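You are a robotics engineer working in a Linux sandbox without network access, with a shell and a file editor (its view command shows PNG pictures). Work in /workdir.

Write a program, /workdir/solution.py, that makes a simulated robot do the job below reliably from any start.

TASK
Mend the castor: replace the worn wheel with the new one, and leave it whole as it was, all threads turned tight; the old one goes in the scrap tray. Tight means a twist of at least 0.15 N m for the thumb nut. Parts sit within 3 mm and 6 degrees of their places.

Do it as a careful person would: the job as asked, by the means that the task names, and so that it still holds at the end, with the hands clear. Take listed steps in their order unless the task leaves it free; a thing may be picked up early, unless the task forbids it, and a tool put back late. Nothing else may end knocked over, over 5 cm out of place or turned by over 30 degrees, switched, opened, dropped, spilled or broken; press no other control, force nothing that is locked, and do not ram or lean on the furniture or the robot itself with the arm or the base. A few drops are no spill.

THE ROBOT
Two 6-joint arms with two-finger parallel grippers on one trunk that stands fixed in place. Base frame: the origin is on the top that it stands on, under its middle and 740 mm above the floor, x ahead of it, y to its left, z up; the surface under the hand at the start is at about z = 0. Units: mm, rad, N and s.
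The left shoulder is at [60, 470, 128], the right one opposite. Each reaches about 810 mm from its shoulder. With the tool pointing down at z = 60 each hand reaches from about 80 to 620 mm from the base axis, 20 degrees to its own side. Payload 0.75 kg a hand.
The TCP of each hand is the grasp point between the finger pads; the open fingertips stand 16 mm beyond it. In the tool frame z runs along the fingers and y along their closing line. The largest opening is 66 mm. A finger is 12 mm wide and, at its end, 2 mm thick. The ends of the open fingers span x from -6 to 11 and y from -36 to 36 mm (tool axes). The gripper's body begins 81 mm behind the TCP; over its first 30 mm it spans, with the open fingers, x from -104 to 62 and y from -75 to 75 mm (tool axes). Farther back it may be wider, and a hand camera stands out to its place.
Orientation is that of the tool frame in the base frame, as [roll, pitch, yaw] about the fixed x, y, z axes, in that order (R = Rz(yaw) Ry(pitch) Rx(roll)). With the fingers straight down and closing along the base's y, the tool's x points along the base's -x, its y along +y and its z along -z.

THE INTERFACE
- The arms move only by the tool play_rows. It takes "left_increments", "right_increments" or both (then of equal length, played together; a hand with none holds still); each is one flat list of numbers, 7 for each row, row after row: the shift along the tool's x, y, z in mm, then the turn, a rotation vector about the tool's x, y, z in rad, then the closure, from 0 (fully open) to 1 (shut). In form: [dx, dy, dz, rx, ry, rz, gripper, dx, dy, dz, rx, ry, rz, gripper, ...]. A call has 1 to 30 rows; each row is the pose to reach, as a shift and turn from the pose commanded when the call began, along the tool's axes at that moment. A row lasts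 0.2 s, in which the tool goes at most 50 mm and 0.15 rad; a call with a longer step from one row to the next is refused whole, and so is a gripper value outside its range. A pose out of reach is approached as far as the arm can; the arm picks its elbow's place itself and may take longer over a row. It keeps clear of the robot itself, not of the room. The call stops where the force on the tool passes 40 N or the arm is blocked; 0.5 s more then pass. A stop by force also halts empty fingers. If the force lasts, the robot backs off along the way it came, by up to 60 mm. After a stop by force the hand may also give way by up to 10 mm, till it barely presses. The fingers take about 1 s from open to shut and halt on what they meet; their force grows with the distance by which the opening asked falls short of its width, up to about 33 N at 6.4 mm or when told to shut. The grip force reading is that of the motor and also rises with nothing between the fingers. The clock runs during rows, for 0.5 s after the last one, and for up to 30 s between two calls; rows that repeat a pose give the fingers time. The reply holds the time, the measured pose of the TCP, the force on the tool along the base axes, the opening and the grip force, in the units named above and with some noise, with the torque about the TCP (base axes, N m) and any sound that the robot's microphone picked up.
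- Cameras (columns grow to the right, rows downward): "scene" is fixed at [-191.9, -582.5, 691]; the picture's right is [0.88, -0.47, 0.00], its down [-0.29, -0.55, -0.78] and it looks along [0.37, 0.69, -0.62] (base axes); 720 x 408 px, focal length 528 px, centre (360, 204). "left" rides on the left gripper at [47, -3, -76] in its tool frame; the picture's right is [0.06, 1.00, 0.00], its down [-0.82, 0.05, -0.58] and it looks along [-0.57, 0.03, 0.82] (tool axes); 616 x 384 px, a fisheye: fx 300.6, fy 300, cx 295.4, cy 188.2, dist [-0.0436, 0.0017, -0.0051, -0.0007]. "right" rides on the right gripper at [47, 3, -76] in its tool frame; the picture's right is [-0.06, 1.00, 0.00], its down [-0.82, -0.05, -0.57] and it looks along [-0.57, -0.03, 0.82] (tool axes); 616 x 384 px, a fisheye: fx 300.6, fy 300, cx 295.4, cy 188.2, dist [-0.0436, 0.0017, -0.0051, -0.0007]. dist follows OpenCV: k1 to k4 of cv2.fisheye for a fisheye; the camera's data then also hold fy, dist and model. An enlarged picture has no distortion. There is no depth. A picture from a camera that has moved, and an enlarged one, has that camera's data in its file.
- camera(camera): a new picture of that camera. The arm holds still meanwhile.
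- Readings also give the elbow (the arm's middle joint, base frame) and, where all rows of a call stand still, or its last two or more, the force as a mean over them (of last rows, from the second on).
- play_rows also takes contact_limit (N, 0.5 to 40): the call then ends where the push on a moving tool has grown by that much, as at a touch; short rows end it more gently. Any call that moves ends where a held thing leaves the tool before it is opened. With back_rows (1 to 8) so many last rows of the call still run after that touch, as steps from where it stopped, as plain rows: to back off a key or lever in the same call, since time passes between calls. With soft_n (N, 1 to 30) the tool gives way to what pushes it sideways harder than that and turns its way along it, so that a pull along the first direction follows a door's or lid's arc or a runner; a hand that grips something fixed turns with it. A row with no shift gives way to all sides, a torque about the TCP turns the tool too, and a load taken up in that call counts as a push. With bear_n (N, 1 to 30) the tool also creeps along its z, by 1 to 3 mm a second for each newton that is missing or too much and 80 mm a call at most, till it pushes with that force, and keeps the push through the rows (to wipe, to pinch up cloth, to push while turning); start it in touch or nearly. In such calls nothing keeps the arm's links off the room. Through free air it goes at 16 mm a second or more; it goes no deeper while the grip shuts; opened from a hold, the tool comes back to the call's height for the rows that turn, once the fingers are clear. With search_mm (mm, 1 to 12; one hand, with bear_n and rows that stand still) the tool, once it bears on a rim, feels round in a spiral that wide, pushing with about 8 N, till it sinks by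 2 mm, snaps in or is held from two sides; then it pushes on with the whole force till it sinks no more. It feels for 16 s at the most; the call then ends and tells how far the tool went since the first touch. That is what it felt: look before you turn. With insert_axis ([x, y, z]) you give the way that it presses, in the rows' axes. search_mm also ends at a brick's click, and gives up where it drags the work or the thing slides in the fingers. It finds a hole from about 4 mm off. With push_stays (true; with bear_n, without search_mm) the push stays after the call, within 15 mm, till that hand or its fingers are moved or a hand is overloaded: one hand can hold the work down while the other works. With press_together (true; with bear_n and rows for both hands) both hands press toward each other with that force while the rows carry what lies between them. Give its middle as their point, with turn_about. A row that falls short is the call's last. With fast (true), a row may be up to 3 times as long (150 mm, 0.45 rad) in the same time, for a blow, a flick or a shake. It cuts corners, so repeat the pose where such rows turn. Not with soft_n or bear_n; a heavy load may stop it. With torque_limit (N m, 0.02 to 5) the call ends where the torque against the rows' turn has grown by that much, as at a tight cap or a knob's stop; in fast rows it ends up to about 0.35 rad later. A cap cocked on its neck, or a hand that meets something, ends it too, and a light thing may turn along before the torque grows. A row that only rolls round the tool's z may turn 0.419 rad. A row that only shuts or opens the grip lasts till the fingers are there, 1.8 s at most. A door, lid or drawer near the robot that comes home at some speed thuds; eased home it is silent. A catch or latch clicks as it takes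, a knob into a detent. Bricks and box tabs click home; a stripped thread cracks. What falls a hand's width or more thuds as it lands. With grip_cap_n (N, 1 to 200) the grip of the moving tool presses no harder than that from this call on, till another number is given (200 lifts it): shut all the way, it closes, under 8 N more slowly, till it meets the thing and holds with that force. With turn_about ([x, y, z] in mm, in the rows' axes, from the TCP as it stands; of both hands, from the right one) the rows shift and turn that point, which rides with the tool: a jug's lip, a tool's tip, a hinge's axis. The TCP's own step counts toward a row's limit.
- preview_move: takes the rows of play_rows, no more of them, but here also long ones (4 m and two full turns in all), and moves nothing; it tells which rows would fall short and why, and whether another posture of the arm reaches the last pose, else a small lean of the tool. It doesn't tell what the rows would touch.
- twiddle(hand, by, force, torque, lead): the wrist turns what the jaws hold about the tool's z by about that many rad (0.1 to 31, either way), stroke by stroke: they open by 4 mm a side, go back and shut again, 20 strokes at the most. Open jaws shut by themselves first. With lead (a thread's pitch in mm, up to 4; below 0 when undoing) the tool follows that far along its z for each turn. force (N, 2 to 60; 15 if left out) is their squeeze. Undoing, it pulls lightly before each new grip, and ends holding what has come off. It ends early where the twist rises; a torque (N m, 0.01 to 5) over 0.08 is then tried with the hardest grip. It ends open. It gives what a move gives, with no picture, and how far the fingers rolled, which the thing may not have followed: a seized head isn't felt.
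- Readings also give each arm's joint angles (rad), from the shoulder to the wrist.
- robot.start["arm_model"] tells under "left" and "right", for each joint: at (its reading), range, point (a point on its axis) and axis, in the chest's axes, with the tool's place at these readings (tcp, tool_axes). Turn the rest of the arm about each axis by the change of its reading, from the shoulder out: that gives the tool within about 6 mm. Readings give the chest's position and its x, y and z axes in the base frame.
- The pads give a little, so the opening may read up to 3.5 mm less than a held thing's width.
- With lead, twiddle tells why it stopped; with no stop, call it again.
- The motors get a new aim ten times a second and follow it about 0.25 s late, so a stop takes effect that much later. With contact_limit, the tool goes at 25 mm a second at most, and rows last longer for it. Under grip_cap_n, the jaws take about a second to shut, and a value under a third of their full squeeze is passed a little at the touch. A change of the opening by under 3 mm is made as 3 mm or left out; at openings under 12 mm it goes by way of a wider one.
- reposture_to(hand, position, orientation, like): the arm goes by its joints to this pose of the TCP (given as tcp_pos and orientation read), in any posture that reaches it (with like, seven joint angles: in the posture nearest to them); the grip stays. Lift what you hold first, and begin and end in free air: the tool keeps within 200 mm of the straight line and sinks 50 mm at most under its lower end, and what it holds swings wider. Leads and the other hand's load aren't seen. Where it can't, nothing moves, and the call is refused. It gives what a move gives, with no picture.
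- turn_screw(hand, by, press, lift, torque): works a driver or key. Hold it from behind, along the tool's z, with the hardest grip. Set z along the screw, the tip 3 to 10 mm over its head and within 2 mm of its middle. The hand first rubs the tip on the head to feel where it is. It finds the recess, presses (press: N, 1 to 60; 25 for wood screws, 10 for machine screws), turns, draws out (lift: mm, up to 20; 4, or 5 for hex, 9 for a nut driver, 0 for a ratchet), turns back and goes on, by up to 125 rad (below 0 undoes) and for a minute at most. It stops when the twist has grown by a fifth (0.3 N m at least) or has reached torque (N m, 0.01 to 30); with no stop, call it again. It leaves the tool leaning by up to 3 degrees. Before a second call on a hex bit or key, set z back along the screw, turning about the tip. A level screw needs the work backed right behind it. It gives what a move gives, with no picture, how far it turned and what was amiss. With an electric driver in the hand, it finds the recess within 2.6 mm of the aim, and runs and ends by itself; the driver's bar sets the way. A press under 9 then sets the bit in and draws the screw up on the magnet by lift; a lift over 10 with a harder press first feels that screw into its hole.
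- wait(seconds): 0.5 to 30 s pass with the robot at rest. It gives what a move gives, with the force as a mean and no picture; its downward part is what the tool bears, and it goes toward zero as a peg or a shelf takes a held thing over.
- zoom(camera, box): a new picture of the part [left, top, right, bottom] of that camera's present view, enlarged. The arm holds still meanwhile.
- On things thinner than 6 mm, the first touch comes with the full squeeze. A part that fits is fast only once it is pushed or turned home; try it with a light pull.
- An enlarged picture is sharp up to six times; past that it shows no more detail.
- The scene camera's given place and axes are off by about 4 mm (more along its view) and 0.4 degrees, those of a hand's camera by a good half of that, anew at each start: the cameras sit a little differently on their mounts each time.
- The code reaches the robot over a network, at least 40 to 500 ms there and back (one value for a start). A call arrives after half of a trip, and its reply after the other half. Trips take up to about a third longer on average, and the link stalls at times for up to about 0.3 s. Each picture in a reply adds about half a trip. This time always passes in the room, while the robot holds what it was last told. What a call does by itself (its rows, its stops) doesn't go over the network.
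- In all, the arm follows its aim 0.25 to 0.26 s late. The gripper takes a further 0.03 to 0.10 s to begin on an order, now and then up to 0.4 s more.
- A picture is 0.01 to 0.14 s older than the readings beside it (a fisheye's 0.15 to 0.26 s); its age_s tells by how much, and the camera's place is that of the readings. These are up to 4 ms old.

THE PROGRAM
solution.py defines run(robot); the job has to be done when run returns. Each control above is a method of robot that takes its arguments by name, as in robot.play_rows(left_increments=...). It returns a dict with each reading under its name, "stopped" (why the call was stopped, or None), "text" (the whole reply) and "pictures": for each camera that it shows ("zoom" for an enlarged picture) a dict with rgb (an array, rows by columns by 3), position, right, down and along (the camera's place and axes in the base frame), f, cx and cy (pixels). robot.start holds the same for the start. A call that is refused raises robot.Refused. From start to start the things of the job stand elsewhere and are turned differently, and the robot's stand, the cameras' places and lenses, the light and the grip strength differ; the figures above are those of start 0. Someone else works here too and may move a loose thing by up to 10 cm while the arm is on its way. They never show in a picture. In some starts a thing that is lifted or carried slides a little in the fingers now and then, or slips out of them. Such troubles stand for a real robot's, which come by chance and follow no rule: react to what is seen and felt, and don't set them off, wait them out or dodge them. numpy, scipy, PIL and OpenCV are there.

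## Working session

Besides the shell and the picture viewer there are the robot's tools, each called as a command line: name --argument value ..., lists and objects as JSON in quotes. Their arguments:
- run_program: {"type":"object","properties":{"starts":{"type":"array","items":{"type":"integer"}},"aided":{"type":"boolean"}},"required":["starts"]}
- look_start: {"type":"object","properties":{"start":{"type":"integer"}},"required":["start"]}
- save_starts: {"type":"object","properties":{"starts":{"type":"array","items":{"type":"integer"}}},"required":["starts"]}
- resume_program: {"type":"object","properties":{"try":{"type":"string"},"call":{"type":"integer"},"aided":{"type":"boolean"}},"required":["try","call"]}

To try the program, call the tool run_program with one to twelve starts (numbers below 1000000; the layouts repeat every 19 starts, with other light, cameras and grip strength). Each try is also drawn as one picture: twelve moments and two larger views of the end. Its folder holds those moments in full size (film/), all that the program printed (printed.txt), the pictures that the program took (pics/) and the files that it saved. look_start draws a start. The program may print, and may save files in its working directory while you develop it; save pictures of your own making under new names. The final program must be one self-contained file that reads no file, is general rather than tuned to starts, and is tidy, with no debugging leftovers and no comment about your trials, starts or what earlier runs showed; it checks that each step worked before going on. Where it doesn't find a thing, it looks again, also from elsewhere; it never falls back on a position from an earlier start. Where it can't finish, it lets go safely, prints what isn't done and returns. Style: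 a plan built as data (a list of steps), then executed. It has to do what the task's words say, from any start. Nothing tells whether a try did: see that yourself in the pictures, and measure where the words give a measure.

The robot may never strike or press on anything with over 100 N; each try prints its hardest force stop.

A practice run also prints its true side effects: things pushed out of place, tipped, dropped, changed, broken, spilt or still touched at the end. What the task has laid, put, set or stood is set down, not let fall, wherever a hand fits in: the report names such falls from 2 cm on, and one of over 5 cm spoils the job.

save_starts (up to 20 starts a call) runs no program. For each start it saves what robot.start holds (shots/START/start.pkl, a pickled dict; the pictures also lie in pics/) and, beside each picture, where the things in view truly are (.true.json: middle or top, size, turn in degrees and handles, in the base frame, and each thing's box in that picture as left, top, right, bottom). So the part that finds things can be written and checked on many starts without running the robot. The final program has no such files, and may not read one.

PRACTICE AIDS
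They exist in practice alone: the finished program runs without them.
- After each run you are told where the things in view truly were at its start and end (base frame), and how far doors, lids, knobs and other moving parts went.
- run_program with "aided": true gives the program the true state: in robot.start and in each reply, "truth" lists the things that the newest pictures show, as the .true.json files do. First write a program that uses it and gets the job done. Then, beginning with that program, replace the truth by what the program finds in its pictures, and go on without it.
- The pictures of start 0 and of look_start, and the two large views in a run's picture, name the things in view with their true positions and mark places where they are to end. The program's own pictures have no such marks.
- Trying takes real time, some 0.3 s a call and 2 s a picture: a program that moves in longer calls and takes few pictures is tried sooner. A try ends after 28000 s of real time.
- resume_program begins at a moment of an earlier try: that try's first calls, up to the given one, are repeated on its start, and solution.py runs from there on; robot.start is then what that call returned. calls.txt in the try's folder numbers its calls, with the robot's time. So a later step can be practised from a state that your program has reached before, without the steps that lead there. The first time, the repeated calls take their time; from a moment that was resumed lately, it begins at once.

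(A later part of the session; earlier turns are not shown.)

```bash
cd /workdir; cat src/b.py
```

```text
# ---------------------------------------------------------------------------- pictures

class View:
    """A picture without distortion and the place of its camera."""

    def __init__(self, picture):
        self.focal = picture['f']
        self.centre = np.array([picture['cx'], picture['cy']])
        self.position = np.array(picture['position'], float)
        self.axes = Rotation.from_matrix(
            np.array([picture['right'], picture['down'], picture['along']], float).T).as_matrix()
        rgb = np.float32(picture['rgb'])
        pixels = cv2.GaussianBlur(rgb, (0, 0), 2)[::4, ::4].reshape(-1, 3)
        brightness = pixels.mean(1)
        saturation = np.ptp(pixels, axis=1) / (brightness + 1)
        plain = saturation <= max(.3, np.percentile(saturation, 10))
        plain &= brightness >= .6 * np.percentile(brightness[plain], 90)
        self.image = cv2.GaussianBlur(rgb / np.maximum(np.median(pixels[plain], 0), 1), (0, 0), 1)
        self.open = np.zeros(rgb.shape[:2], np.uint8)
        self.open[2:-2, 2:-2] = 1

    def project(self, points, position=None, axes=None):
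        own = ((points - (self.position if position is None else position))
               @ (self.axes if axes is None else axes))
        return self.centre + self.focal * own[..., :2] / np.maximum(own[..., 2:], 1.)

    def at_height(self, pixel, height):
        """The point at this height that the pixel shows."""
        ray = self.axes @ np.append((pixel - self.centre) / self.focal, 1)
        return self.position + ray * (height - self.position[2]) / min(ray[2], -1e-3)

    def hide(self, points, margin=0):
        """Leave out what a convex solid covers."""
        hull = cv2.convexHull(np.int32(self.project(points)))
        cv2.fillConvexPoly(self.open, hull, 0)
        if margin:
            cv2.polylines(self.open, [hull], True, 0, 2 * margin)

    def mask(self, colour):
        return colour.likeness(self.image) * self.open

    def colours(self, pixels):
        return cv2.remap(self.image, np.float32(pixels), None, cv2.INTER_LINEAR,
                         borderMode=cv2.BORDER_REPLICATE)

    def shows(self, pixels):
        return looked_up(self.open, pixels) > 0


def looked_up(image, pixels):
    columns, rows = np.moveaxis(np.int32(np.clip(pixels + .5, 0, np.array(image.shape[1::-1]) - 1)), -1, 0)
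    return image[rows, columns]


def best_stand(views, pattern, low, high):
    """The stand between two bounds at which a pattern fits the pictures best, and its score."""
    masks = [{colour: view.mask(colour) for _, colour, _ in pattern} for view in views]

    def scores(stands):
        total = np.zeros(len(stands))
        for points, colour, weight in pattern:
            shown = [looked_up(mask[colour], view.project(placed(points, stands)))
                     for view, mask in zip(views, masks)]
            total += weight * np.max(shown, 0).mean(1)
        return total

    steps = np.array([12., 12., .13])
    stands = grid(*[np.arange(a, b + step / 2, step) for a, b, step in zip(low, high, steps)])
    coarse = np.concatenate([scores(some) for some in np.array_split(stands, len(stands) // 4000 + 1)])
    nearby = grid(*[np.linspace(-1, 1, 7)] * 3) * steps
    stands = np.concatenate([stand + nearby for stand in stands[np.argsort(-coarse)[:6]]])
    fine = scores(stands)
    best = (fine > fine.max() - .02) & (abs(stands - stands[fine.argmax()]) < 2 * steps).all(1)
    return stands[best].mean(0), fine.max()


def outline_of(pixels):
    """Samples along the hull of some pixels: the two corners each lies between, it, and its normal."""
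    first = cv2.convexHull(np.float32(pixels), returnPoints=False)[:, 0]
    second = np.roll(first, -1)
    sides = pixels[second] - pixels[first]
    lengths = np.maximum(length(sides), 1e-6)
    run = np.append(0, np.cumsum(lengths))
    count = int(np.clip(run[-1] / 4, 24, 400))
    along = (np.arange(count) + .5) * run[-1] / count
    side = np.searchsorted(run, along) - 1
    samples = pixels[first[side]] + sides[side] * ((along - run[side]) / lengths[side])[:, None]
    normals = sides[side, ::-1] * [1, -1] / lengths[side, None]
    normals *= np.sign(np.sum(normals * (samples - pixels[first].mean(0)), 1))[:, None]
    return first[side], second[side], samples, normals


def edges_near(view, samples, normals, edge, reach):
    """For each sample of an outline: whether an edge crosses its normal, and where."""
    side = int(np.clip(np.ptp(samples, axis=0).max() / 8, 2, 4))
    offsets = np.arange(-reach - side - 1, reach + side + 2.)
    pixels = samples[:, None] + offsets[:, None] * normals[:, None]
    across = 1.5 * normals[:, None, ::-1] * [1, -1]
    colours = sum(view.colours(pixels + k * across) for k in (-1, 0, 1)) / 3
    slope = np.gradient(edge.shade(colours), axis=1)
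    shown = view.shows(pixels)
    k = np.arange(side + 1, len(offsets) - side - 1)
    peaks = ((slope[:, k] >= slope[:, k - 1]) & (slope[:, k] > slope[:, k + 1]) & (slope[:, k] > .03)
             & edge.sides(colours[:, k - side], colours[:, k + side])
             & shown[:, k - side] & shown[:, k + side])
    score = peaks * slope[:, k] * np.exp(-.5 * (offsets[k] / reach) ** 2)
    best, rows = k[score.argmax(1)], np.arange(len(samples))
    before, peak, after = (slope[rows, best + step] for step in (-1, 0, 1))
    shift = np.clip(.5 * (before - after) / np.minimum(before - 2 * peak + after, -1e-9), -1, 1)
    return score.max(1) > 0, samples + (offsets[best] + shift)[:, None] * normals


def derivatives(function, values):
    base = function(values)
    return np.stack([(function(values + nudge) - base) / 1e-4 for nudge in np.eye(len(values)) * 1e-4], 1)


@dataclass
class Fit:
    values: np.ndarray
    covariance: np.ndarray
    support: float       # the share of the outlines that lies on edges of the picture


def fit_outlines(view, solids, project, expected, covariance, reaches, start=None, tolerance=1.5):
    """Adjust some values till the outlines of convex solids lie on the picture's edges.

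    project(values) gives the pixels of all the solids' corners. The edges are sought within
    each of the reaches in turn, and weighed against what was expected of the values.
    """
    values = np.array(expected if start is None else start, float)
    prior = np.linalg.inv(covariance)
    bounds = np.cumsum([0] + [len(points) for points, _ in solids])
    for reach in reaches:
        corners = project(values)
        matches = []
        for (_, edge), begin, end in zip(solids, bounds, bounds[1:]):
            first, second, samples, normals = outline_of(corners[begin:end])
            matches.append((first + begin, second + begin, *edges_near(view, samples, normals, edge, reach)))
        first, second, found, edges = (np.concatenate(column) for column in zip(*matches))
        first, second, edges = first[found], second[found], edges[found]

        def misses(pixels):
            side, to_edge = pixels[second] - pixels[first], edges - pixels[first]
            return (side[:, 0] * to_edge[:, 1] - side[:, 1] * to_edge[:, 0]) / np.maximum(length(side), 1e-6)

        miss = misses(corners)
        slopes = derivatives(lambda nudged: misses(project(nudged)), values)
        step = np.zeros(len(values))
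        for width in (4, 2, 1, 1, 1):
            scale = max(tolerance / 2, reach / 6) * width
            weights = (1 + ((miss + slopes @ step) / scale) ** 2) ** -2 / max(2, scale) ** 2
            information = prior + slopes.T @ (slopes * weights[:, None])
            step = -np.linalg.solve(information, slopes.T @ (weights * miss) + prior @ (values - expected))
        values = values + step
    return Fit(values, np.linalg.inv(information), np.sum(abs(miss + slopes @ step) < tolerance) / len(found))


def fit_stand(view, solids, stand, reach):
    """Refine the stand of a thing on the bench."""
    points = np.concatenate([points for points, _ in solids])
    pixels = int(np.ceil(reach * view.focal / length(view.position - at_height(stand, 0))))
    return fit_outlines(view, solids, lambda values: view.project(placed(points, values)), stand,
                        np.diag([reach, reach, .15]) ** 2, (pixels + 3, pixels // 2 + 3, 3), tolerance=2.)


def fit_part(view, part, place, spread, hinge=(0., 1., 0.), tilt=1e-3):
    """Refine a part's place and its tilt about a level hinge.

    spread tells how far off it may be across the hinge, along the hinge and in height.
    """
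    middle = UP * part.height / 2
    points = part.outline - middle
    axes = np.stack([np.cross(hinge, UP), hinge, UP], 1)
    covariance = np.diag([0, 0, 0, tilt ** 2])
    covariance[:3, :3] = axes @ np.diag(spread) ** 2 @ axes.T
    scale = view.focal / length(view.position - place)
    reach = int(np.clip(2 * max(spread) * scale, 4, 40))

    def project(values):
        return view.project((points @ about(hinge, values[3]).T + middle) + values[:3])

    return fit_outlines(view, [(points, edge_of(part.colour))], project, np.append(place, 0), covariance,
                        (reach, reach // 2 + 2, reach // 4 + 2, 4), tolerance=max(1.2, .6 * scale))


def sightings(view, part, supports):
    """Fits of the part to every blot of its colour that is of about its size.

    supports(point) gives the heights at which a part could rest at that spot of the bench.
    """
    mask = cv2.morphologyEx(np.uint8(view.mask(part.colour) > .5), cv2.MORPH_OPEN, np.ones((3, 3)))
    _, _, stats, middles = cv2.connectedComponentsWithStats(mask)
    points = part.outline
    fits = []
    for area, middle in zip(stats[1:, cv2.CC_STAT_AREA], middles[1:]):
        for height, holds in supports:
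            place = at_height(view.at_height(middle, height + points[:, 2].mean()), height)
            if area > 15 and holds(place):
                share = area / max(1, cv2.contourArea(cv2.convexHull(np.float32(view.project(points + place)))))
                if .3 < share < 2.2:
                    fits.append(fit_part(view, part, place, (6, 6, 1.5)))
    return fits
```

```bash
cd /workdir; cat src/c.py
```

```text
# ---------------------------------------------------------------------------- the arms

class Setback(Exception):
    """A step went wrong, in a way after which it may be tried again."""


class Chain:
    """The kinematics of an arm with a shoulder, an elbow and a wrist of three joints."""

    JOINTS = [0, 1, 3, 4, 5, 6]
    INWARD_SWING = 1.34      # the shoulder turns no farther towards the trunk

    def __init__(self, model, chest):
        self.rest, self.range, self.points, axes = (
            np.array(model[key], float)[self.JOINTS] for key in ('at', 'range', 'point', 'axis'))
        self.range[0, 1] = self.INWARD_SWING
        self.points += chest
        self.axes = axes / length(axes)[:, None]
        self.tcp = np.array(model['tcp']) + chest
        self.tool = Rotation.from_matrix(np.array(model['tool_axes']).T).as_matrix()
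        self.shoulder, elbow, wrist = self.points[[1, 2, 4]]
        self.upper_arm, self.forearm = elbow - self.shoulder, wrist - elbow
        self.wrist = self.tool.T @ (wrist - self.tcp)
        self.span = length(self.upper_arm) + length(self.forearm)

    def forward(self, joints):
        """The TCP and the tool's axes."""
        axes, shift = np.eye(3), np.zeros(3)
        for axis, point, angle in zip(self.axes, self.points, np.moveaxis(joints - self.rest, -1, 0)):
            pivot = axes @ point + shift
            axes = axes @ about(axis, angle)
            shift = pivot - axes @ point
        return axes @ self.tcp + shift, axes @ self.tool

    def inverse(self, tcp, axes):
        """The joints with the elbow up, and how much of the arm's span is left over."""
        swing, pitch, _, twist, bend, roll = self.axes
        reach = tcp + axes @ self.wrist - self.shoulder
        upper, fore = length(self.upper_arm), length(self.forearm)
        base = angle_between(self.upper_arm + self.forearm, reach, swing)
        elbow = (np.arccos(np.clip((length(reach) ** 2 - upper ** 2 - fore ** 2) / (2 * upper * fore), -1, 1))
                 - angle_between(self.upper_arm, self.forearm, pitch))
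        shoulder = angle_between(self.upper_arm + about(pitch, elbow) @ self.forearm,
                                 turned(about(swing, -base), reach), pitch)
        hand = about(pitch, -shoulder - elbow) @ about(swing, -base) @ axes @ self.tool.T
        bent = np.arccos(np.clip(hand @ roll @ twist, -1, 1)) - angle_between(twist, roll, bend)
        twisted = angle_between(about(bend, bent) @ roll, hand @ roll, twist)
        rolled = angle_between(bend, about(bend, -bent) @ about(twist, -twisted) @ hand @ bend, roll)
        joints = np.stack([base, shoulder, elbow, twisted, bent, rolled], -1)
        return wrapped(joints + self.rest), self.span - length(reach)


class Link:
    """The calls to the robot, its newest readings and the sounds that it has heard."""

    def __init__(self, robot):
        self.robot = robot
        self.readings = robot.start
        self.sounds = []

    def call(self, name, **arguments):
        reply = getattr(self.robot, name)(**arguments)
        if 'left_tcp_pos' in reply:
            self.readings = reply
        self.sounds += [line for line in reply['text'].splitlines() if line.startswith('heard')]
        return reply

    def heard(self, sound):
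        return any(sound in line for line in self.sounds)


def eased(steps):
    """Shares of a way that begins and ends gently and nowhere goes faster than that many steps would."""
    count = int(np.ceil(steps)) + 2
    speeds = np.minimum(np.minimum(np.arange(1, count + 1), np.arange(count, 0, -1)), 2)
    return np.cumsum(speeds) / speeds.sum()


class Arm:
    """An arm with its hand and camera. A pose is the pinch point and the tool's axes.

    The readings are off by the joints' offsets, the camera's turn and shift on its mount, and the
    shift of the jig from where the scene camera saw it. Pictures of the jig tell these errors.
    """

    ERRORS = np.r_[.03, .02, .03, .06, .05, .07, [.007] * 3, [2.5] * 3, 20, 20, 4]
    DRIFT = np.r_[[.0004] * 3, [.001] * 3, [0] * 6, [.3] * 3]
    FRICTION = np.array([.001, .009, .003, .001, .001, .001])   # how far each joint trails its aim
    ROW_TURN = .135
    NEAR_VIEW = [150, 0, 450, 300]
    WIDE_VIEW = [100, 0, 500, 320]

    def __init__(self, link, side):
        self.link, self.side = link, side
        start = link.robot.start
        self.chain = Chain(start['arm_model'][side], np.array(start['chest position']))
        self.errors = np.zeros(len(self.ERRORS))
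        self.covariance = np.diag(self.ERRORS ** 2)
        self.aim = self.joints
        self.closure = 0.
        self.held = None         # the part in the fingers
        self.hold = None         # its place from the pinch point, in the tool's axes
        self.lean = 0.           # the lean at which it is level

    # ---- readings

    def read(self, name):
        return np.array(self.link.readings[f'{self.side}_{name}'], float)

    @property
    def read_pose(self):
        return self.read('tcp_pos'), Rotation.from_euler('xyz', self.read('orientation')).as_matrix()

    @property
    def joints(self):
        return self.chain.inverse(*self.read_pose)[0]

    @property
    def opening(self):
        return float(self.read('gripper_width'))

    @property
    def pose(self):
        return self.pose_at(self.joints, self.errors)

    @property
    def load(self):
        """The place of the part in the fingers."""
        point, axes = self.pose
        return point + axes @ self.hold

    @property
    def wrist_twist(self):
        """The torque on the last joint against a clockwise turn."""
        return -self.read('moment') @ self.read_pose[1][:, 2]

    def pose_at(self, joints, errors):
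        tcp, axes = self.chain.forward(joints + errors[:6])
        return tcp + axes @ PINCH + errors[12:], axes

    def solve(self, point, axes):
        """The joint readings for a pose, and by about how many mm it is within reach."""
        joints, spare = self.chain.inverse(point - self.errors[12:] - axes @ PINCH, axes)
        joints = wrapped(joints - self.errors[:6])
        play = np.minimum(joints - self.chain.range[:, 0], self.chain.range[:, 1] - joints)
        return joints, np.minimum(spare - 10, (play * [400, 200, 200, 100, 100, 100]).min(-1) - 5)

    def grips(self, part):
        return abs(self.opening - (2 * part.radius - .6)) < 2.6

    # ---- moves

    def play(self, rows, **options):
        """Play rows of shifts and turns. Returns whether the robot stopped them."""
        rows = np.c_[rows, np.full(len(rows), self.closure)]
        reply = self.link.call('play_rows', **{f'{self.side}_increments': rows.ravel().tolist()}, **options)
        tcp, axes = self.chain.forward(self.aim)
        self.aim = self.chain.inverse(tcp + axes @ rows[-1, :3], axes @ rotation(rows[-1, 3:6]))[0]
        stopped = bool(reply['stopped']) or 'out of reach' in reply['text']
        if stopped or 'bear_n' in options:
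            self.aim = self.joints
        if self.held and not self.grips(self.held):
            part, self.held = self.held, None
            raise Setback(f'the {part.name} is no longer in the fingers')
        if stopped and not options:
            raise Setback(f'the {self.side} hand was stopped on its way')
        return stopped

    def follow(self, path, touching=False, **options):
        """Go along a path of joint readings. In touch with something, the arm keeps its push."""
        passed = self.joints
        lead = np.clip(self.aim - passed, -self.FRICTION, self.FRICTION)
        aims = []
        for joints in path:
            moved = abs(joints - passed) > .0006
            lead = np.where(moved, np.sign(joints - passed) * self.FRICTION, lead)
            passed = np.where(moved, joints, passed)
            aims.append(joints + lead)
        for some in np.array_split(np.array(aims), (len(aims) - 1) // 22 + 1):
            tcp, axes = self.chain.forward(self.aim)
            tcps, turns = self.chain.forward(some)
            if self.play(np.c_[(tcps - tcp) @ axes, rotation_vector(axes.T @ turns)], **options):
                return True
        if not touching:
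            self.aim = self.joints + np.clip(self.aim - self.joints, -self.FRICTION, self.FRICTION)
        return False

    def line(self, start, end, step):
        """The joint readings along the straight way between two poses."""
        turn = rotation_vector(end[1] @ start[1].T)
        steps = max(length(end[0] - start[0]) / step, length(turn) / self.ROW_TURN * 2)
        shares = eased(steps) if steps > 1 else np.ones(1)
        return self.solve(start[0] + np.outer(shares, end[0] - start[0]),
                          rotation(np.outer(shares, turn)) @ start[1])[0]

    def route(self, point, axes, height, step):
        """The joint readings along a way that rises to a height, crosses there and comes down."""
        here, own_axes = self.pose
        begin, end = (at_height(place, max(place[2], height)) for place in (here, point))
        first, last = self.solve(begin, own_axes)[0], self.solve(end, axes)[0]
        points, turns = self.pose_at(first + np.outer(np.linspace(0, 1, 21), last - first), self.errors)
        pace = np.maximum(length(np.diff(points, axis=0)) / step,
                          length(rotation_vector(turns[1:] @ turns[:-1].swapaxes(1, 2))) / self.ROW_TURN)
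        shares = eased(20 * pace.max())
        points, turns = self.pose_at(first + np.outer(shares, last - first), self.errors)
        points[:, 2] = begin[2] + shares * (end[2] - begin[2])
        return np.r_[self.line((here, own_axes), (begin, own_axes), step), self.solve(points, turns)[0],
                     self.line((end, axes), (point, axes), step)]

    def glide(self, point, axes=None, step=10., **options):
        here = self.pose
        return self.follow(self.line(here, (point, here[1] if axes is None else axes), step), **options)

    def settle(self, point, axes, step=10., within=.8):
        """Go to a pose in free air and work off what the joints' friction leaves of the way."""
        for attempt in range(5):
            here, own_axes = self.pose
            if (apart(here, point) < within and abs(here[2] - point[2]) < 1.5 * within
                    and length(rotation_vector(axes @ own_axes.T)) < .012):
                return
            if attempt and length(here - point) > 8:
                raise Setback(f'the {self.side} hand does not get to its place')
            self.glide(point, axes, step)

    def twist(self, start, end, yaws, lean, **options):
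        """Turn about the upright through the pinch point, from one yaw to the other."""
        turn = yaws[1] - yaws[0]
        if lean == 0:
            shares = eased(abs(turn) / .4)
            return self.play(np.outer(shares, [0, 0, start[2] - end[2], 0, 0, -turn]), **options)
        shares = eased(abs(turn) / self.ROW_TURN)
        path, _ = self.solve(start + np.outer(shares, end - start), attitude(yaws[0] + shares * turn, lean))
        return self.follow(path, touching=self.closure == 1, **options)

    def feel_in(self):
        """Bear down lightly and feel round for the way in."""
        self.play(np.zeros((5, 6)), bear_n=4, search_mm=4, insert_axis=(-self.pose[1][2]).tolist())

    def shut(self):
        self.closure = 1.
        self.play(np.zeros((1, 6)))

    def open(self, opening):
        """Stop pushing, then open the fingers."""
        self.held = None
        if abs(self.aim - self.joints).max() > 1.2 * self.FRICTION.max():
            self.follow([self.joints], touching=True)
        self.closure = max(0., 1 - opening / WIDEST)
        self.play(np.zeros((1, 6)))

    # ---- the camera

    def picture(self, box):
        """A picture, and a function that gives its camera's place and axes for some errors."""
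        view = View(self.link.call('zoom', camera=self.side, box=box)['pictures']['zoom'])
        joints, (tcp, axes) = self.joints, self.read_pose
        offset, turn = axes.T @ (view.position - tcp) - PINCH, axes.T @ view.axes

        def camera(errors):
            point, axes = self.pose_at(joints, errors)
            return point + axes @ (offset + errors[9:12]), axes @ rotation(errors[6:9]) @ turn

        view.position, view.axes = camera(self.errors)
        return view, camera

    def look(self, box=NEAR_VIEW, jig=None, search=False):
        """A picture with the fingers left out. With the jig's stand, the errors are fitted to it first."""
        view, camera = self.picture(box)
        if jig is not None:
            self.align(view, camera, jig, search)
            view.position, view.axes = camera(self.errors)
        point, axes = self.pose
        for finger in fingers(self.opening):
            view.hide(point + (finger - PINCH) @ axes.T, margin=3)
        return view

    def align(self, view, camera, jig, search):
        """Fit the errors to the outlines of the jig and of the fingertips."""
        joints = self.joints
        corners = placed(np.concatenate([points for points, _ in JIG_SOLIDS]), jig)
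        tips = [] if self.held else fingertips(self.opening)

        def project(errors):
            point, axes = self.pose_at(joints, errors)
            points = np.concatenate([corners] + [point + (tip - PINCH) @ axes.T for tip in tips])
            return view.project(points, *camera(errors))

        covariance = self.covariance + np.diag(self.DRIFT ** 2)
        start, reaches = self.errors, (10, 5, 3)
        if search:
            stand, score = best_stand([view], JIG_PATTERN, jig - [84, 84, .26], jig + [84, 84, .26])
            if score < .5:
                raise Setback(f'the {self.side} camera does not show the jig')
            plate = JIG_SOLIDS[0][0]
            miss = (view.project(placed(plate, stand)) - view.project(placed(plate, jig))).ravel()
            slopes = derivatives(lambda errors: project(errors)[:len(plate)].ravel(), self.errors)
            start = start + covariance @ slopes.T @ np.linalg.solve(
                slopes @ covariance @ slopes.T + 100 * np.eye(len(miss)), miss)
            reaches = (30, 20, 12, 6, 3)
        fit = fit_outlines(view, JIG_SOLIDS + [(tip, FINGER_EDGE) for tip in tips], project,
                           self.errors, covariance, reaches, start)
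        if fit.support > .12:
            self.errors, self.covariance = fit.values, fit.covariance
        elif search:
            raise Setback(f'the jig is not clear in the {self.side} camera')
```

```bash
cd /workdir; sed -n 1,330p src/d.py
```

```text
# ---------------------------------------------------------------------------- the bench

TRAVEL_HEIGHT = 135.     # of the pinch point; clears the castor and the tray
REST_HEIGHT = 300.       # clears the leaflet as well
LEANS = (0, .15, .3, .45, .6)
FREE_SPOT = None         # stands for any free place on the bench


@dataclass
class Grasp:
    arm: Arm
    place: np.ndarray
    lean: float
    yaw: float
    cost: float

    @property
    def axes(self):
        return attitude(self.yaw, self.lean)


class Bench:
    """Where things are, and how a hand can get at them."""

    def __init__(self):
        self.jig = self.tray = self.leaflet = None
        self.places = {}         # where each part was last
        self.unsure = set()      # the parts that may have left that place

    def axle(self, height):
        return at_height(self.jig, height)

    def on_axle(self, place):
        return apart(place, self.jig) < 8

    def in_tray(self, place):
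        return self.tray is not None and (abs(seen_from(place, self.tray)[:2]) < TRAY[1, :2] - 8).all()

    def on_plate(self, place):
        return box_distance(seen_from(at_height(place, 1), self.jig), *PLATE) < 0

    def clearance(self, points, place=None):
        """The distance of points from all things but those at or under the given place."""
        own = seen_from(points, self.jig)
        posts = ROBOT_POSTS + [(self.jig, 29, NEW_WHEEL.seat), (self.jig, 4, AXLE_TOP)]
        posts += [(bolt, 6, 10) for bolt in placed(np.c_[BOLTS, np.zeros(len(BOLTS))], self.jig)]
        posts += [(where, part.radius, where[2] + part.height)
                  for part, where in self.places.items() if part not in self.unsure]
        distances = [post_distance(points, *post) for post in posts
                     if place is None or apart(post[0], place) > 10]
        distances += [box_distance(own, *PILLAR), box_distance(own, *STEM),
                      leaflet_distance(points, self.leaflet)]
        if self.tray is not None:
            distances.append(tray_distance(points, self.tray))
        if place is None or not self.on_plate(place):
            distances.append(box_distance(own, *PLATE))
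        return np.min(distances, 0)

    def room(self, arm, part, place, axes):
        """For each attitude of the hand: the mm that it has to spare, in reach and clearance, at a part."""
        pinch = pinch_for(part, place, axes)
        above = np.maximum(pinch, [-np.inf, -np.inf, TRAVEL_HEIGHT])
        return np.min([arm.solve(pinch, axes)[1], arm.solve(above, axes)[1],
                       self.clearance(hand_points(part.opening, pinch, axes), place).min(-1)], 0)

    def grasp(self, arm, part, place, lean, wanted=12):
        """The best yaw for a part at a place. Its cost is infinite where the hand has no room."""
        yaws = np.arange(-21, 21) * .15
        room = self.room(arm, part, place, attitude(yaws, lean))
        costs = np.where(room < 0, np.inf, 25 * lean + 2 * abs(yaws) + 2 * np.maximum(0, wanted - room))
        return Grasp(arm, place, lean, yaws[costs.argmin()], costs.min())

    def parking(self, arm, part, lean):
        """The grasp that lays a part on a free spot near the jig."""
        spots = self.axle(0) + grid(np.arange(-200, 251, 25), np.arange(-350, 351, 25), [0])
        gaps = [self.clearance(spots + 3 * UP), box_distance(seen_from(spots + 3 * UP, self.tray), *TRAY)]
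        gaps += [apart(spots, place) - other.radius - 20 for other, place in self.places.items() if other is not part]
        gap = np.min(gaps, 0) - part.radius
        costs = .1 * apart(spots, self.jig) + np.maximum(0, 40 - gap)
        axes = attitude(np.arange(-3, 3, .3), lean)
        reach = arm.solve(spots[:, None] + 20 * UP, axes)[1].max(1)
        usable = np.nonzero((spots[:, 0] > 70) & (gap > 15) & (reach > 5))[0]
        best = Grasp(arm, None, lean, 0, np.inf)
        for index in usable[np.argsort(costs[usable])]:
            if costs[index] + 25 * lean > best.cost:
                break
            grasp = self.grasp(arm, part, spots[index], lean, wanted=20)
            grasp.cost += costs[index]
            best = min(best, grasp, key=lambda option: option.cost)
        return best

    def strokes(self, arm, lean):
        """The widest range of yaws through which this hand can turn the nut."""
        yaws = np.arange(-62, 63) * .08
        good = self.room(arm, NUT, self.axle(NUT.seat), attitude(yaws, lean)) > 3
        runs = [run for run in np.split(yaws[good], np.nonzero(np.diff(yaws[good]) > .1)[0] + 1) if len(run)]
        if not runs:
            return 0., 0.
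        run = max(runs, key=lambda run: min(np.ptp(run), 4.4) - .01 * abs(run).min())
        half = min(np.ptp(run), 4.4) / 2
        middle = np.clip(0, run[0] + half, run[-1] - half)
        return middle - half, middle + half

    def sight(self, view, part):
        """Note where the picture shows the part. Returns whether it does."""
        def in_view(place):
            return ((WORK_AREA[0] < place[:2]).all() and (place[:2] < WORK_AREA[1]).all()
                    and leaflet_distance(np.linspace(view.position, place, 100), self.leaflet).min() > 0)

        def free(place):
            return in_view(place) and self.clearance(place + UP * 12) > part.radius / 3

        supports = [(0, lambda place: free(place) and not self.on_plate(place) and not self.in_tray(place)),
                    (TRAY_FLOOR, self.in_tray),
                    (PLATE[1, 2], lambda place: free(place) and self.on_plate(place))]
        supports += [(height, self.on_axle) for height in (part.seat, part.seat + 8, AXLE_TOP)]
        self.unsure.add(part)
        fits = [fit for fit in sightings(view, part, supports) if fit.support > .6]
        if fits:
            self.places[part] = max(fits, key=lambda fit: fit.support).values[:3]
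            self.unsure.discard(part)
        return bool(fits)


def agreement(view, pattern, stand):
    """The share of a pattern's points in view that show what they should."""
    right = []
    for points, colour, weight in pattern:
        pixels = view.project(placed(points, stand))
        right += list((looked_up(view.mask(colour), pixels[view.shows(pixels)]) > .5) == (weight > 0))
    return np.mean(right) if right else 1.


# ---------------------------------------------------------------------------- the job

class Job:
    """The steps of the job. Each checks its result and can be taken up again after a setback."""

    TIGHT = .3           # the twist that the nut is given: twice what it must have

    def __init__(self, robot):
        self.link = Link(robot)
        self.arms = [Arm(self.link, side) for side in ('left', 'right')]
        self.bench = Bench()
        self.busy = list(self.arms)      # the arms that are not at rest

    # ---- getting about

    def rest(self, arm):
        if arm in self.busy:
            point = np.array([230., 380. * np.sign(arm.chain.shoulder[1]), REST_HEIGHT])
            self.cross(arm, point, attitude(0, 0))
            self.busy.remove(arm)

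    def cross(self, arm, point, axes):
        """Go to a pose by the lowest way that keeps clear of the leaflet."""
        def room(route):
            points, turns = arm.pose_at(route, arm.errors)
            clearance = leaflet_distance(hand_points(arm.opening, points, turns), self.bench.leaflet).min()
            return min(20, clearance, arm.solve(points, turns)[1].min() + 20)

        heights = [REST_HEIGHT] if self.bench.leaflet is None else np.linspace(TRAVEL_HEIGHT, REST_HEIGHT, 4)
        routes = [arm.route(point, axes, height, 18 if arm.held else 32) for height in heights]
        arm.follow(routes[0] if len(routes) == 1 else max(routes, key=lambda route: round(room(route) / 4)))

    def hover(self, arm, place, axes, height=TRAVEL_HEIGHT):
        """Bring a hand over a place, with the other one out of the way."""
        for other in self.arms:
            if other is not arm:
                self.rest(other)
        self.busy = [arm]
        self.cross(arm, at_height(place, height), axes)

    def lift(self, arm):
        point, _ = arm.pose
        if point[2] < TRAVEL_HEIGHT - 8:
            arm.glide(at_height(point, TRAVEL_HEIGHT), step=6 if arm.held else 12)

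    def choose(self, part, places, arms=None, leans=LEANS, wanted=12):
        """The grasp at the first place, by a hand and at a lean that suit all the places."""
        best, least = None, np.inf
        for lean in leans:
            for arm in arms or self.arms:
                grasps, cost = [], 5 * (arm not in self.busy)
                for place in places:
                    if cost < least:
                        grasps.append(self.bench.parking(arm, part, lean) if place is FREE_SPOT
                                      else self.bench.grasp(arm, part, place, lean, wanted))
                        cost += grasps[-1].cost
                if cost < least:
                    best, least = grasps[0], cost
        if best is None:
            raise Setback(f'no hand has room for the {part.name}')
        return best

    # ---- finding things

    def scene(self):
        return View(self.link.call('camera', camera='scene')['pictures']['scene'])

    def lookouts(self):
        """Pictures of the bench from one place after another."""
        yield self.scene()
        for arm in self.arms:
            self.rest(arm)
        scene = self.scene()
        yield scene
        size = np.array(scene.open.shape[::-1])
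        for pixel in scene.project(grid([110, 300], [0, 260, -260], [0])):
            corner = np.int32(np.clip(pixel - size / 5, 0, size * .6))
            box = np.r_[corner, corner + size * .4].astype(int).tolist()
            yield View(self.link.call('zoom', camera='scene', box=box)['pictures']['zoom'])
        for across in (70, 280):
            for arm in self.arms:
                side = np.sign(arm.chain.shoulder[1])
                point = np.array([250., across * side, REST_HEIGHT])
                for yaw in side * np.array([1.4, 0, -1.5, -3.]):
                    if not arm.held and arm.solve(point, attitude(yaw, 0))[1] > 0:
                        self.hover(arm, point, attitude(yaw, 0), REST_HEIGHT)
                        yield arm.look(Arm.WIDE_VIEW)

    def find_stand(self, name, pattern, solids, turn, least):
        for view in self.lookouts():
            stand, score = best_stand([view], pattern, [*WORK_AREA[0], -turn], [*WORK_AREA[1], turn])
            if score > least:
                return fit_stand(view, solids, stand, 12).values
        raise Setback(f'the {name} is nowhere to be seen')

    def find_tray(self):
        if self.bench.tray is None:
            self.bench.tray = self.find_stand('scrap tray', TRAY_PATTERN, TRAY_SOLIDS, np.pi / 2, .66)
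        return at_height(self.bench.tray, TRAY_FLOOR)

    def find_leaflet(self):
        jig, views = self.bench.jig, []
        for view in self.lookouts():
            view.hide(placed(np.r_[grid(*PLATE.T), ring(30, 105)], jig))
            view.hide(placed(grid(*TRAY.T), self.bench.tray), margin=3)
            views.append(view)
            stand, score = best_stand(views[-2:], LEAFLET_PATTERN, [*(jig[:2] + [90, -250]), -.7],
                                      [*(jig[:2] + [330, 350]), .7])
            if score > .6:
                return stand
        raise Setback('the leaflet is nowhere to be seen')

    def find(self, part):
        """The place of a part; it is sought first if it may have moved."""
        bench = self.bench
        if part in bench.unsure and not any(bench.sight(view, part) for view in self.near_and_far()):
            if part.colour is not DARK or not bench.on_axle(bench.places[part]):
                raise Setback(f'the {part.name} is nowhere to be seen')
            bench.unsure.discard(part)       # it doesn't show on the dark castor; the fingers will tell
        return bench.places[part]

    def near_and_far(self):
        for arm in self.busy:
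            yield arm.look(Arm.WIDE_VIEW)
        yield from self.lookouts()

    def confirm(self, arm, part, place, within):
        """Check in a picture that the part is at a place, and note just where."""
        view = arm.look(jig=self.bench.jig if self.bench.on_axle(place) else None)
        fit = fit_part(view, part, place, (3, 3, 3 if self.bench.on_axle(place) else 1.5))
        if fit.support > .6:
            self.bench.places[part] = fit.values[:3]
            self.bench.unsure.discard(part)
        elif not self.bench.sight(view, part):
            raise Setback(f'the {part.name} is not in view')
        if length(self.bench.places[part] - place) > within:
            raise Setback(f'the {part.name} is not where it was expected')
        return self.bench.places[part]

    # ---- handling parts

    def fetch(self, part, *targets):
        """Have the part in a hand that can also bring it to the targets. Returns that arm."""
        for arm in self.arms:
            if arm.held is part:
                return arm
        place = self.find(part)
        grasp = self.choose(part, [place, *targets])
        arm, axes, on_axle = grasp.arm, grasp.axes, self.bench.on_axle(place)
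        self.hover(arm, place, axes)
        arm.open(part.opening)
        for gap in (None, 14):
            if gap:
                arm.settle(pinch_for(part, place, axes) + UP * (part.height - part.tips + gap), axes, 16, 1.5)
            if on_axle:
                arm.look(jig=self.bench.jig)
            else:
                place = self.confirm(arm, part, place, within=15)
        pinch = pinch_for(part, place, axes)
        arm.settle(pinch + UP * (part.height - part.tips + 5), axes, within=1.2)
        arm.settle(pinch, axes, step=4, within=1.)
        arm.shut()
        self.bench.unsure.add(part)
        if not arm.grips(part):
            raise Setback(f'the fingers have not got the {part.name}')
        self.take_hold(arm, part, place, grasp.lean)
        return arm

    def take_hold(self, arm, part, place, lean):
        point, axes = arm.pose
        arm.held, arm.lean, arm.hold = part, lean, axes.T @ (place - point) * [1, 0, 1]
        self.bench.unsure.add(part)
        self.lift(arm)

    def check_hold(self, arm, view):
        """See how the part sits in the fingers now."""
        part, (point, axes) = arm.held, arm.pose
        hinge = axes[:, 1] * [1, 1, 0] / length(axes[:2, 1])
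        fits = [fit_part(view, part, arm.load, spread, hinge, tilt=.05) for spread in ((1.5, .7, 1), (5, 1, 5))]
        fit = fits[1] if fits[1].support > fits[0].support + .1 else fits[0]
        if fit.support > .25:
            middle = UP * part.height / 2
            arm.hold = axes.T @ (fit.values[:3] + middle - about(hinge, fit.values[3]) @ middle - point)

    def bring(self, arm, place, axes):
        """The pinch point that brings the part in the fingers to a place."""
        return place - axes @ arm.hold

    def set_down(self, arm, place, axes):
        """Lower the part in the fingers on to the bench or the tray's floor, and leave it there."""
        part, point = arm.held, self.bring(arm, place, axes)
        self.bench.places[part] = place
        arm.glide(point + 48 * UP, axes, step=14)
        arm.glide(point - 4 * UP, axes, step=5, touching=True, contact_limit=14)
        if arm.load[2] > place[2] + 5:
```

```bash
cd /workdir; sed -n 331,620p src/d.py
```

```text
            raise Setback(f'something is in the way of the {part.name}')
        self.let_go(arm, place, within=15)

    def let_go(self, arm, place, within):
        part = arm.held
        arm.open(part.opening)
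        self.lift(arm)
        self.confirm(arm, part, place, within)

    def put_aside(self, arm):
        grasp = self.choose(arm.held, [FREE_SPOT], [arm], [arm.lean])
        self.hover(arm, grasp.place, grasp.axes)
        self.check_hold(arm, arm.look())
        self.set_down(arm, grasp.place, grasp.axes)

    def slide_on(self, arm, axes, depth):
        """Lower the part in the fingers down the axle, till its place is at a height."""
        part, bench = arm.held, self.bench
        for height in (None, AXLE_TOP + 8):
            if height:
                arm.settle(self.bring(arm, bench.axle(height), axes), axes, step=6, within=1.)
            self.check_hold(arm, arm.look(jig=bench.jig))
        arm.settle(self.bring(arm, bench.axle(AXLE_TOP + 4), axes), axes, step=4, within=.6)
        searches = 0
        while arm.load[2] > depth + 2.5:
            height = max(arm.load[2] - (12 if arm.load[2] > AXLE_TOP - 4 else 9), depth - 2)
            arm.glide(self.bring(arm, bench.axle(height), axes), axes, step=3, touching=True)
            if arm.load[2] > max(height + 4.5, depth + 2.5):
                if searches == 2:
                    raise Setback(f'the {part.name} does not go on the axle')
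                searches += 1
                arm.feel_in()

    # ---- turning the nut

    def nut_turner(self, then_aside):
        """The hand, the lean and the range of yaws that turn the nut best."""
        options = [(arm, lean, self.bench.strokes(arm, lean)) for arm in self.arms for lean in LEANS]
        options.sort(key=lambda option: 3 * option[1] - np.ptp(option[2]) - .2 * (option[0] in self.busy))
        for arm, lean, yaws in options:
            if np.ptp(yaws) > .6 and not (then_aside and self.bench.parking(arm, NUT, lean).cost > 80):
                return arm, lean, yaws
        raise Setback('no hand has room to turn the nut')

    def nut_pinch(self, height, lean):
        return pinch_for(NUT, self.bench.axle(height), attitude(0, lean))

    def nut_height(self, arm, expected):
        fit = fit_part(arm.look(jig=self.bench.jig), NUT, self.bench.axle(expected), (1, 1, 4))
        if fit.support < .4 or not self.bench.on_axle(fit.values):
            self.bench.unsure.add(NUT)
            raise Setback('the nut is not on the axle')
        self.bench.places[NUT] = self.bench.axle(np.clip(fit.values[2], NUT.seat, THREAD_TOP))
        return fit.values[2]

    def grip_nut(self, arm, height, yaw, lean):
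        arm.settle(self.nut_pinch(height, lean), attitude(yaw, lean), step=5, within=1.2)
        arm.shut()
        if not arm.grips(NUT):
            raise Setback('the fingers have not got the nut')

    def work_nut(self, arm, lean, yaws, **options):
        """Turn the nut stroke by stroke from the first yaw to the second.

        After each stroke, still holding it, yield its height and whether the stroke was stopped.
        """
        height = self.bench.places[NUT][2]
        turn, unseen = yaws[1] - yaws[0], np.inf
        self.hover(arm, self.bench.jig, attitude(yaws[0], lean))
        arm.open(NUT.opening)
        for _ in range(int(12 * 2 * np.pi / abs(turn))):
            if unseen > 8:
                height, unseen = np.clip(self.nut_height(arm, height), NUT.seat, THREAD_TOP), 0
            self.grip_nut(arm, height, yaws[0], lean)
            start = self.nut_pinch(height, lean)
            height = np.clip(height + turn * PITCH / (2 * np.pi), NUT.seat, THREAD_TOP)
            end = self.nut_pinch(height, lean)
            stopped = arm.twist(start, end, yaws, lean, **options)
            unseen += abs(turn)
            yield height, stopped
            self.swing_back(arm, end, yaws, lean)
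        raise Setback('the nut turns on and on')

    def swing_back(self, arm, point, yaws, lean):
        arm.open(NUT.opening)
        across = arm.pose[1][:, 1]
        yaw = np.mean(yaws) + wrapped(np.arctan2(-across[0], across[1]) - np.mean(yaws))
        arm.twist(point, point, (yaw, yaws[0]), lean)

    def nip_up(self, arm, height, yaws, lean):
        """Grip the nut anew and turn it on in small steps. Returns the greatest twist that it took."""
        point = self.nut_pinch(height, lean)
        self.swing_back(arm, point, yaws, lean)
        friction = abs(arm.wrist_twist)
        self.grip_nut(arm, height, yaws[0], lean)
        greatest = 0
        for yaw in np.arange(yaws[0] - .1, max(yaws[1], yaws[0] - 1.6), -.1):
            arm.follow([arm.solve(point, attitude(yaw, lean))[0]], touching=True)
            greatest = max(greatest, (arm.wrist_twist - friction) / np.cos(lean))
            if greatest > self.TIGHT:
                break
        return greatest

    # ---- the steps

    def survey(self):
        """Find the things, then learn from the jig where each hand truly is."""
        bench = self.bench
        for arm in self.arms:
            self.rest(arm)
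        bench.jig = self.find_stand('jig', JIG_PATTERN, JIG_SOLIDS, np.pi, .75)
        self.find_tray()
        bench.leaflet = self.find_leaflet()
        bench.places = {part: bench.axle(part.seat) for part in (CAP, NUT, SPACER, WORN_WHEEL)}
        bench.unsure = {NEW_WHEEL}
        self.find(NEW_WHEEL)
        for arm in self.arms:
            axes = self.choose(CAP, [bench.axle(165)], [arm], wanted=30).axes
            self.hover(arm, bench.jig, axes, 180)
            arm.look(jig=bench.jig, search=True)
            self.hover(arm, bench.jig, axes)
            self.confirm(arm, CAP, bench.axle(CAP.seat), within=5)
        bench.places[CAP] = bench.axle(CAP.seat)

    def take_off(self, part):
        """Take a part off the axle and lay it on the bench."""
        if any(arm.held is part for arm in self.arms) or self.bench.on_axle(self.find(part)):
            self.put_aside(self.fetch(part, FREE_SPOT))

    def undo_nut(self):
        """Turn the nut till a light pull takes it off the axle. Ends with it in the fingers."""
        if any(arm.held for arm in self.arms) or not self.bench.on_axle(self.find(NUT)):
            return
        arm, lean, yaws = self.nut_turner(then_aside=True)
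        for height, _ in self.work_nut(arm, lean, yaws):
            if height > THREAD_TOP - .3:
                point, axes = arm.pose
                arm.glide(point + 14 * UP, step=3, touching=True)
                risen = arm.pose[0][2] - point[2]
                if risen > 9 and arm.grips(NUT):
                    return self.take_hold(arm, NUT, self.bench.axle(THREAD_TOP + risen), lean)
                arm.glide(point, axes, step=7, touching=True)

    def scrap(self, part):
        """Lay a part in the scrap tray."""
        bench = self.bench
        place = self.find_tray()
        if not any(arm.held for arm in self.arms) and bench.in_tray(self.find(part)):
            return
        arm = self.fetch(part, place)
        axes = self.choose(part, [place], [arm], [arm.lean], wanted=25).axes
        self.hover(arm, place, axes)
        view = arm.look(Arm.WIDE_VIEW)
        self.check_hold(arm, view)
        view.hide(part.outline + arm.load, margin=6)
        if agreement(view, TRAY_PATTERN, bench.tray) < .85:
            bench.tray = None
            raise Setback('the tray is not where it was')
        self.set_down(arm, place, axes)

    def fit(self, part):
        """Slide a part on to the axle: the nut as far as its thread, the others to their seats."""
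        bench = self.bench
        seat = bench.axle(THREAD_TOP if part is NUT else part.seat)
        if not any(arm.held for arm in self.arms) and length(self.find(part) - seat) < 3.5:
            return
        arm = self.fetch(part, seat)
        axes = self.choose(part, [seat], [arm], [arm.lean]).axes
        self.hover(arm, seat, axes)
        self.link.sounds.clear()
        self.slide_on(arm, axes, seat[2])
        bench.places[part] = seat
        self.let_go(arm, seat, within=3.5)

    def tighten_nut(self):
        """Run the nut down its thread and turn it tight."""
        if not self.bench.on_axle(self.find(NUT)):
            self.fit(NUT)
        arm, lean, yaws = self.nut_turner(then_aside=False)
        for height, stopped in self.work_nut(arm, lean, yaws[::-1], torque_limit=.13):
            if stopped and self.nip_up(arm, height, yaws[::-1], lean) > .7 * self.TIGHT:
                break
        arm.open(NUT.opening)
        self.lift(arm)
        if self.nut_height(arm, NUT.seat) > NUT.seat + 2.5:
            raise Setback('the nut binds before it is down')

    def press_cap(self):
        """Press on the cap with the fingertips till it snaps home."""
        self.fit(CAP)
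        if self.link.heard('snap'):
            return
        seat = self.bench.axle(CAP.seat)
        grasp = self.choose(CAP, [seat])
        arm, axes = grasp.arm, grasp.axes
        self.hover(arm, seat, axes)
        arm.look(jig=self.bench.jig)
        arm.open(13)
        point = seat + UP * (CAP.height + tips_below(axes))
        arm.settle(point + 8 * UP, axes, within=1.2)
        for depth in range(0, 31, 5):
            arm.follow([arm.solve(point - depth * UP, axes)[0]] * 2, touching=True)
            if self.link.heard('snap'):
                break
        self.lift(arm)
        arm.open(WIDEST)
        self.confirm(arm, CAP, seat, within=3.5)
        if not self.link.heard('snap'):
            raise Setback('the cap does not snap home')

    def withdraw(self):
        for arm in self.arms:
            self.rest(arm)

    # ---- after a setback

    def recover(self):
        """Bring the hands up, and let go of whatever is not meant to be carried."""
        for arm in self.busy:
            if not arm.held and arm.closure == 1:
                arm.open(min(WIDEST, arm.opening + 16))
            self.lift(arm)

    def give_up(self):
        """Lay down what is held and take the hands away."""
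        self.recover()
        for arm in self.arms:
            if arm.held:
                self.put_aside(arm)
        self.withdraw()


# ---------------------------------------------------------------------------- the plan

@dataclass(frozen=True)
class Step:
    title: str
    action: Callable
    arguments: tuple = ()
    tries: int = 6


PLAN = [
    Step('find the things', Job.survey, tries=3),
    Step('take off the cap', Job.take_off, (CAP,)),
    Step('undo the thumb nut', Job.undo_nut),
    Step('lay the thumb nut aside', Job.take_off, (NUT,)),
    Step('take off the spacer', Job.take_off, (SPACER,)),
    Step('put the worn wheel in the scrap tray', Job.scrap, (WORN_WHEEL,)),
    Step('fit the new wheel', Job.fit, (NEW_WHEEL,)),
    Step('fit the spacer', Job.fit, (SPACER,)),
    Step('put the thumb nut on the axle', Job.fit, (NUT,)),
    Step('turn the thumb nut tight', Job.tighten_nut),
    Step('put the cap on', Job.fit, (CAP,)),
    Step('press the cap home', Job.press_cap),
    Step('take the hands clear', Job.withdraw),
]


def attempt(job, step):
    """Try a step till it works. Returns whether it did."""
    for tried in range(step.tries):
        try:
            if tried:
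                job.recover()
            step.action(job, *step.arguments)
            return True
        except (Setback, job.link.robot.Refused) as setback:
            print(f'Setback ({step.title}): {setback}')
    return False


def run(robot):
    job = Job(robot)
    for index, step in enumerate(PLAN):
        if not attempt(job, step):
            attempt(job, Step('let go', Job.give_up, tries=3))
            print('Not done: ' + '; '.join(left.title for left in PLAN[index:]))
            return
        print(f'Done: {step.title}')
```

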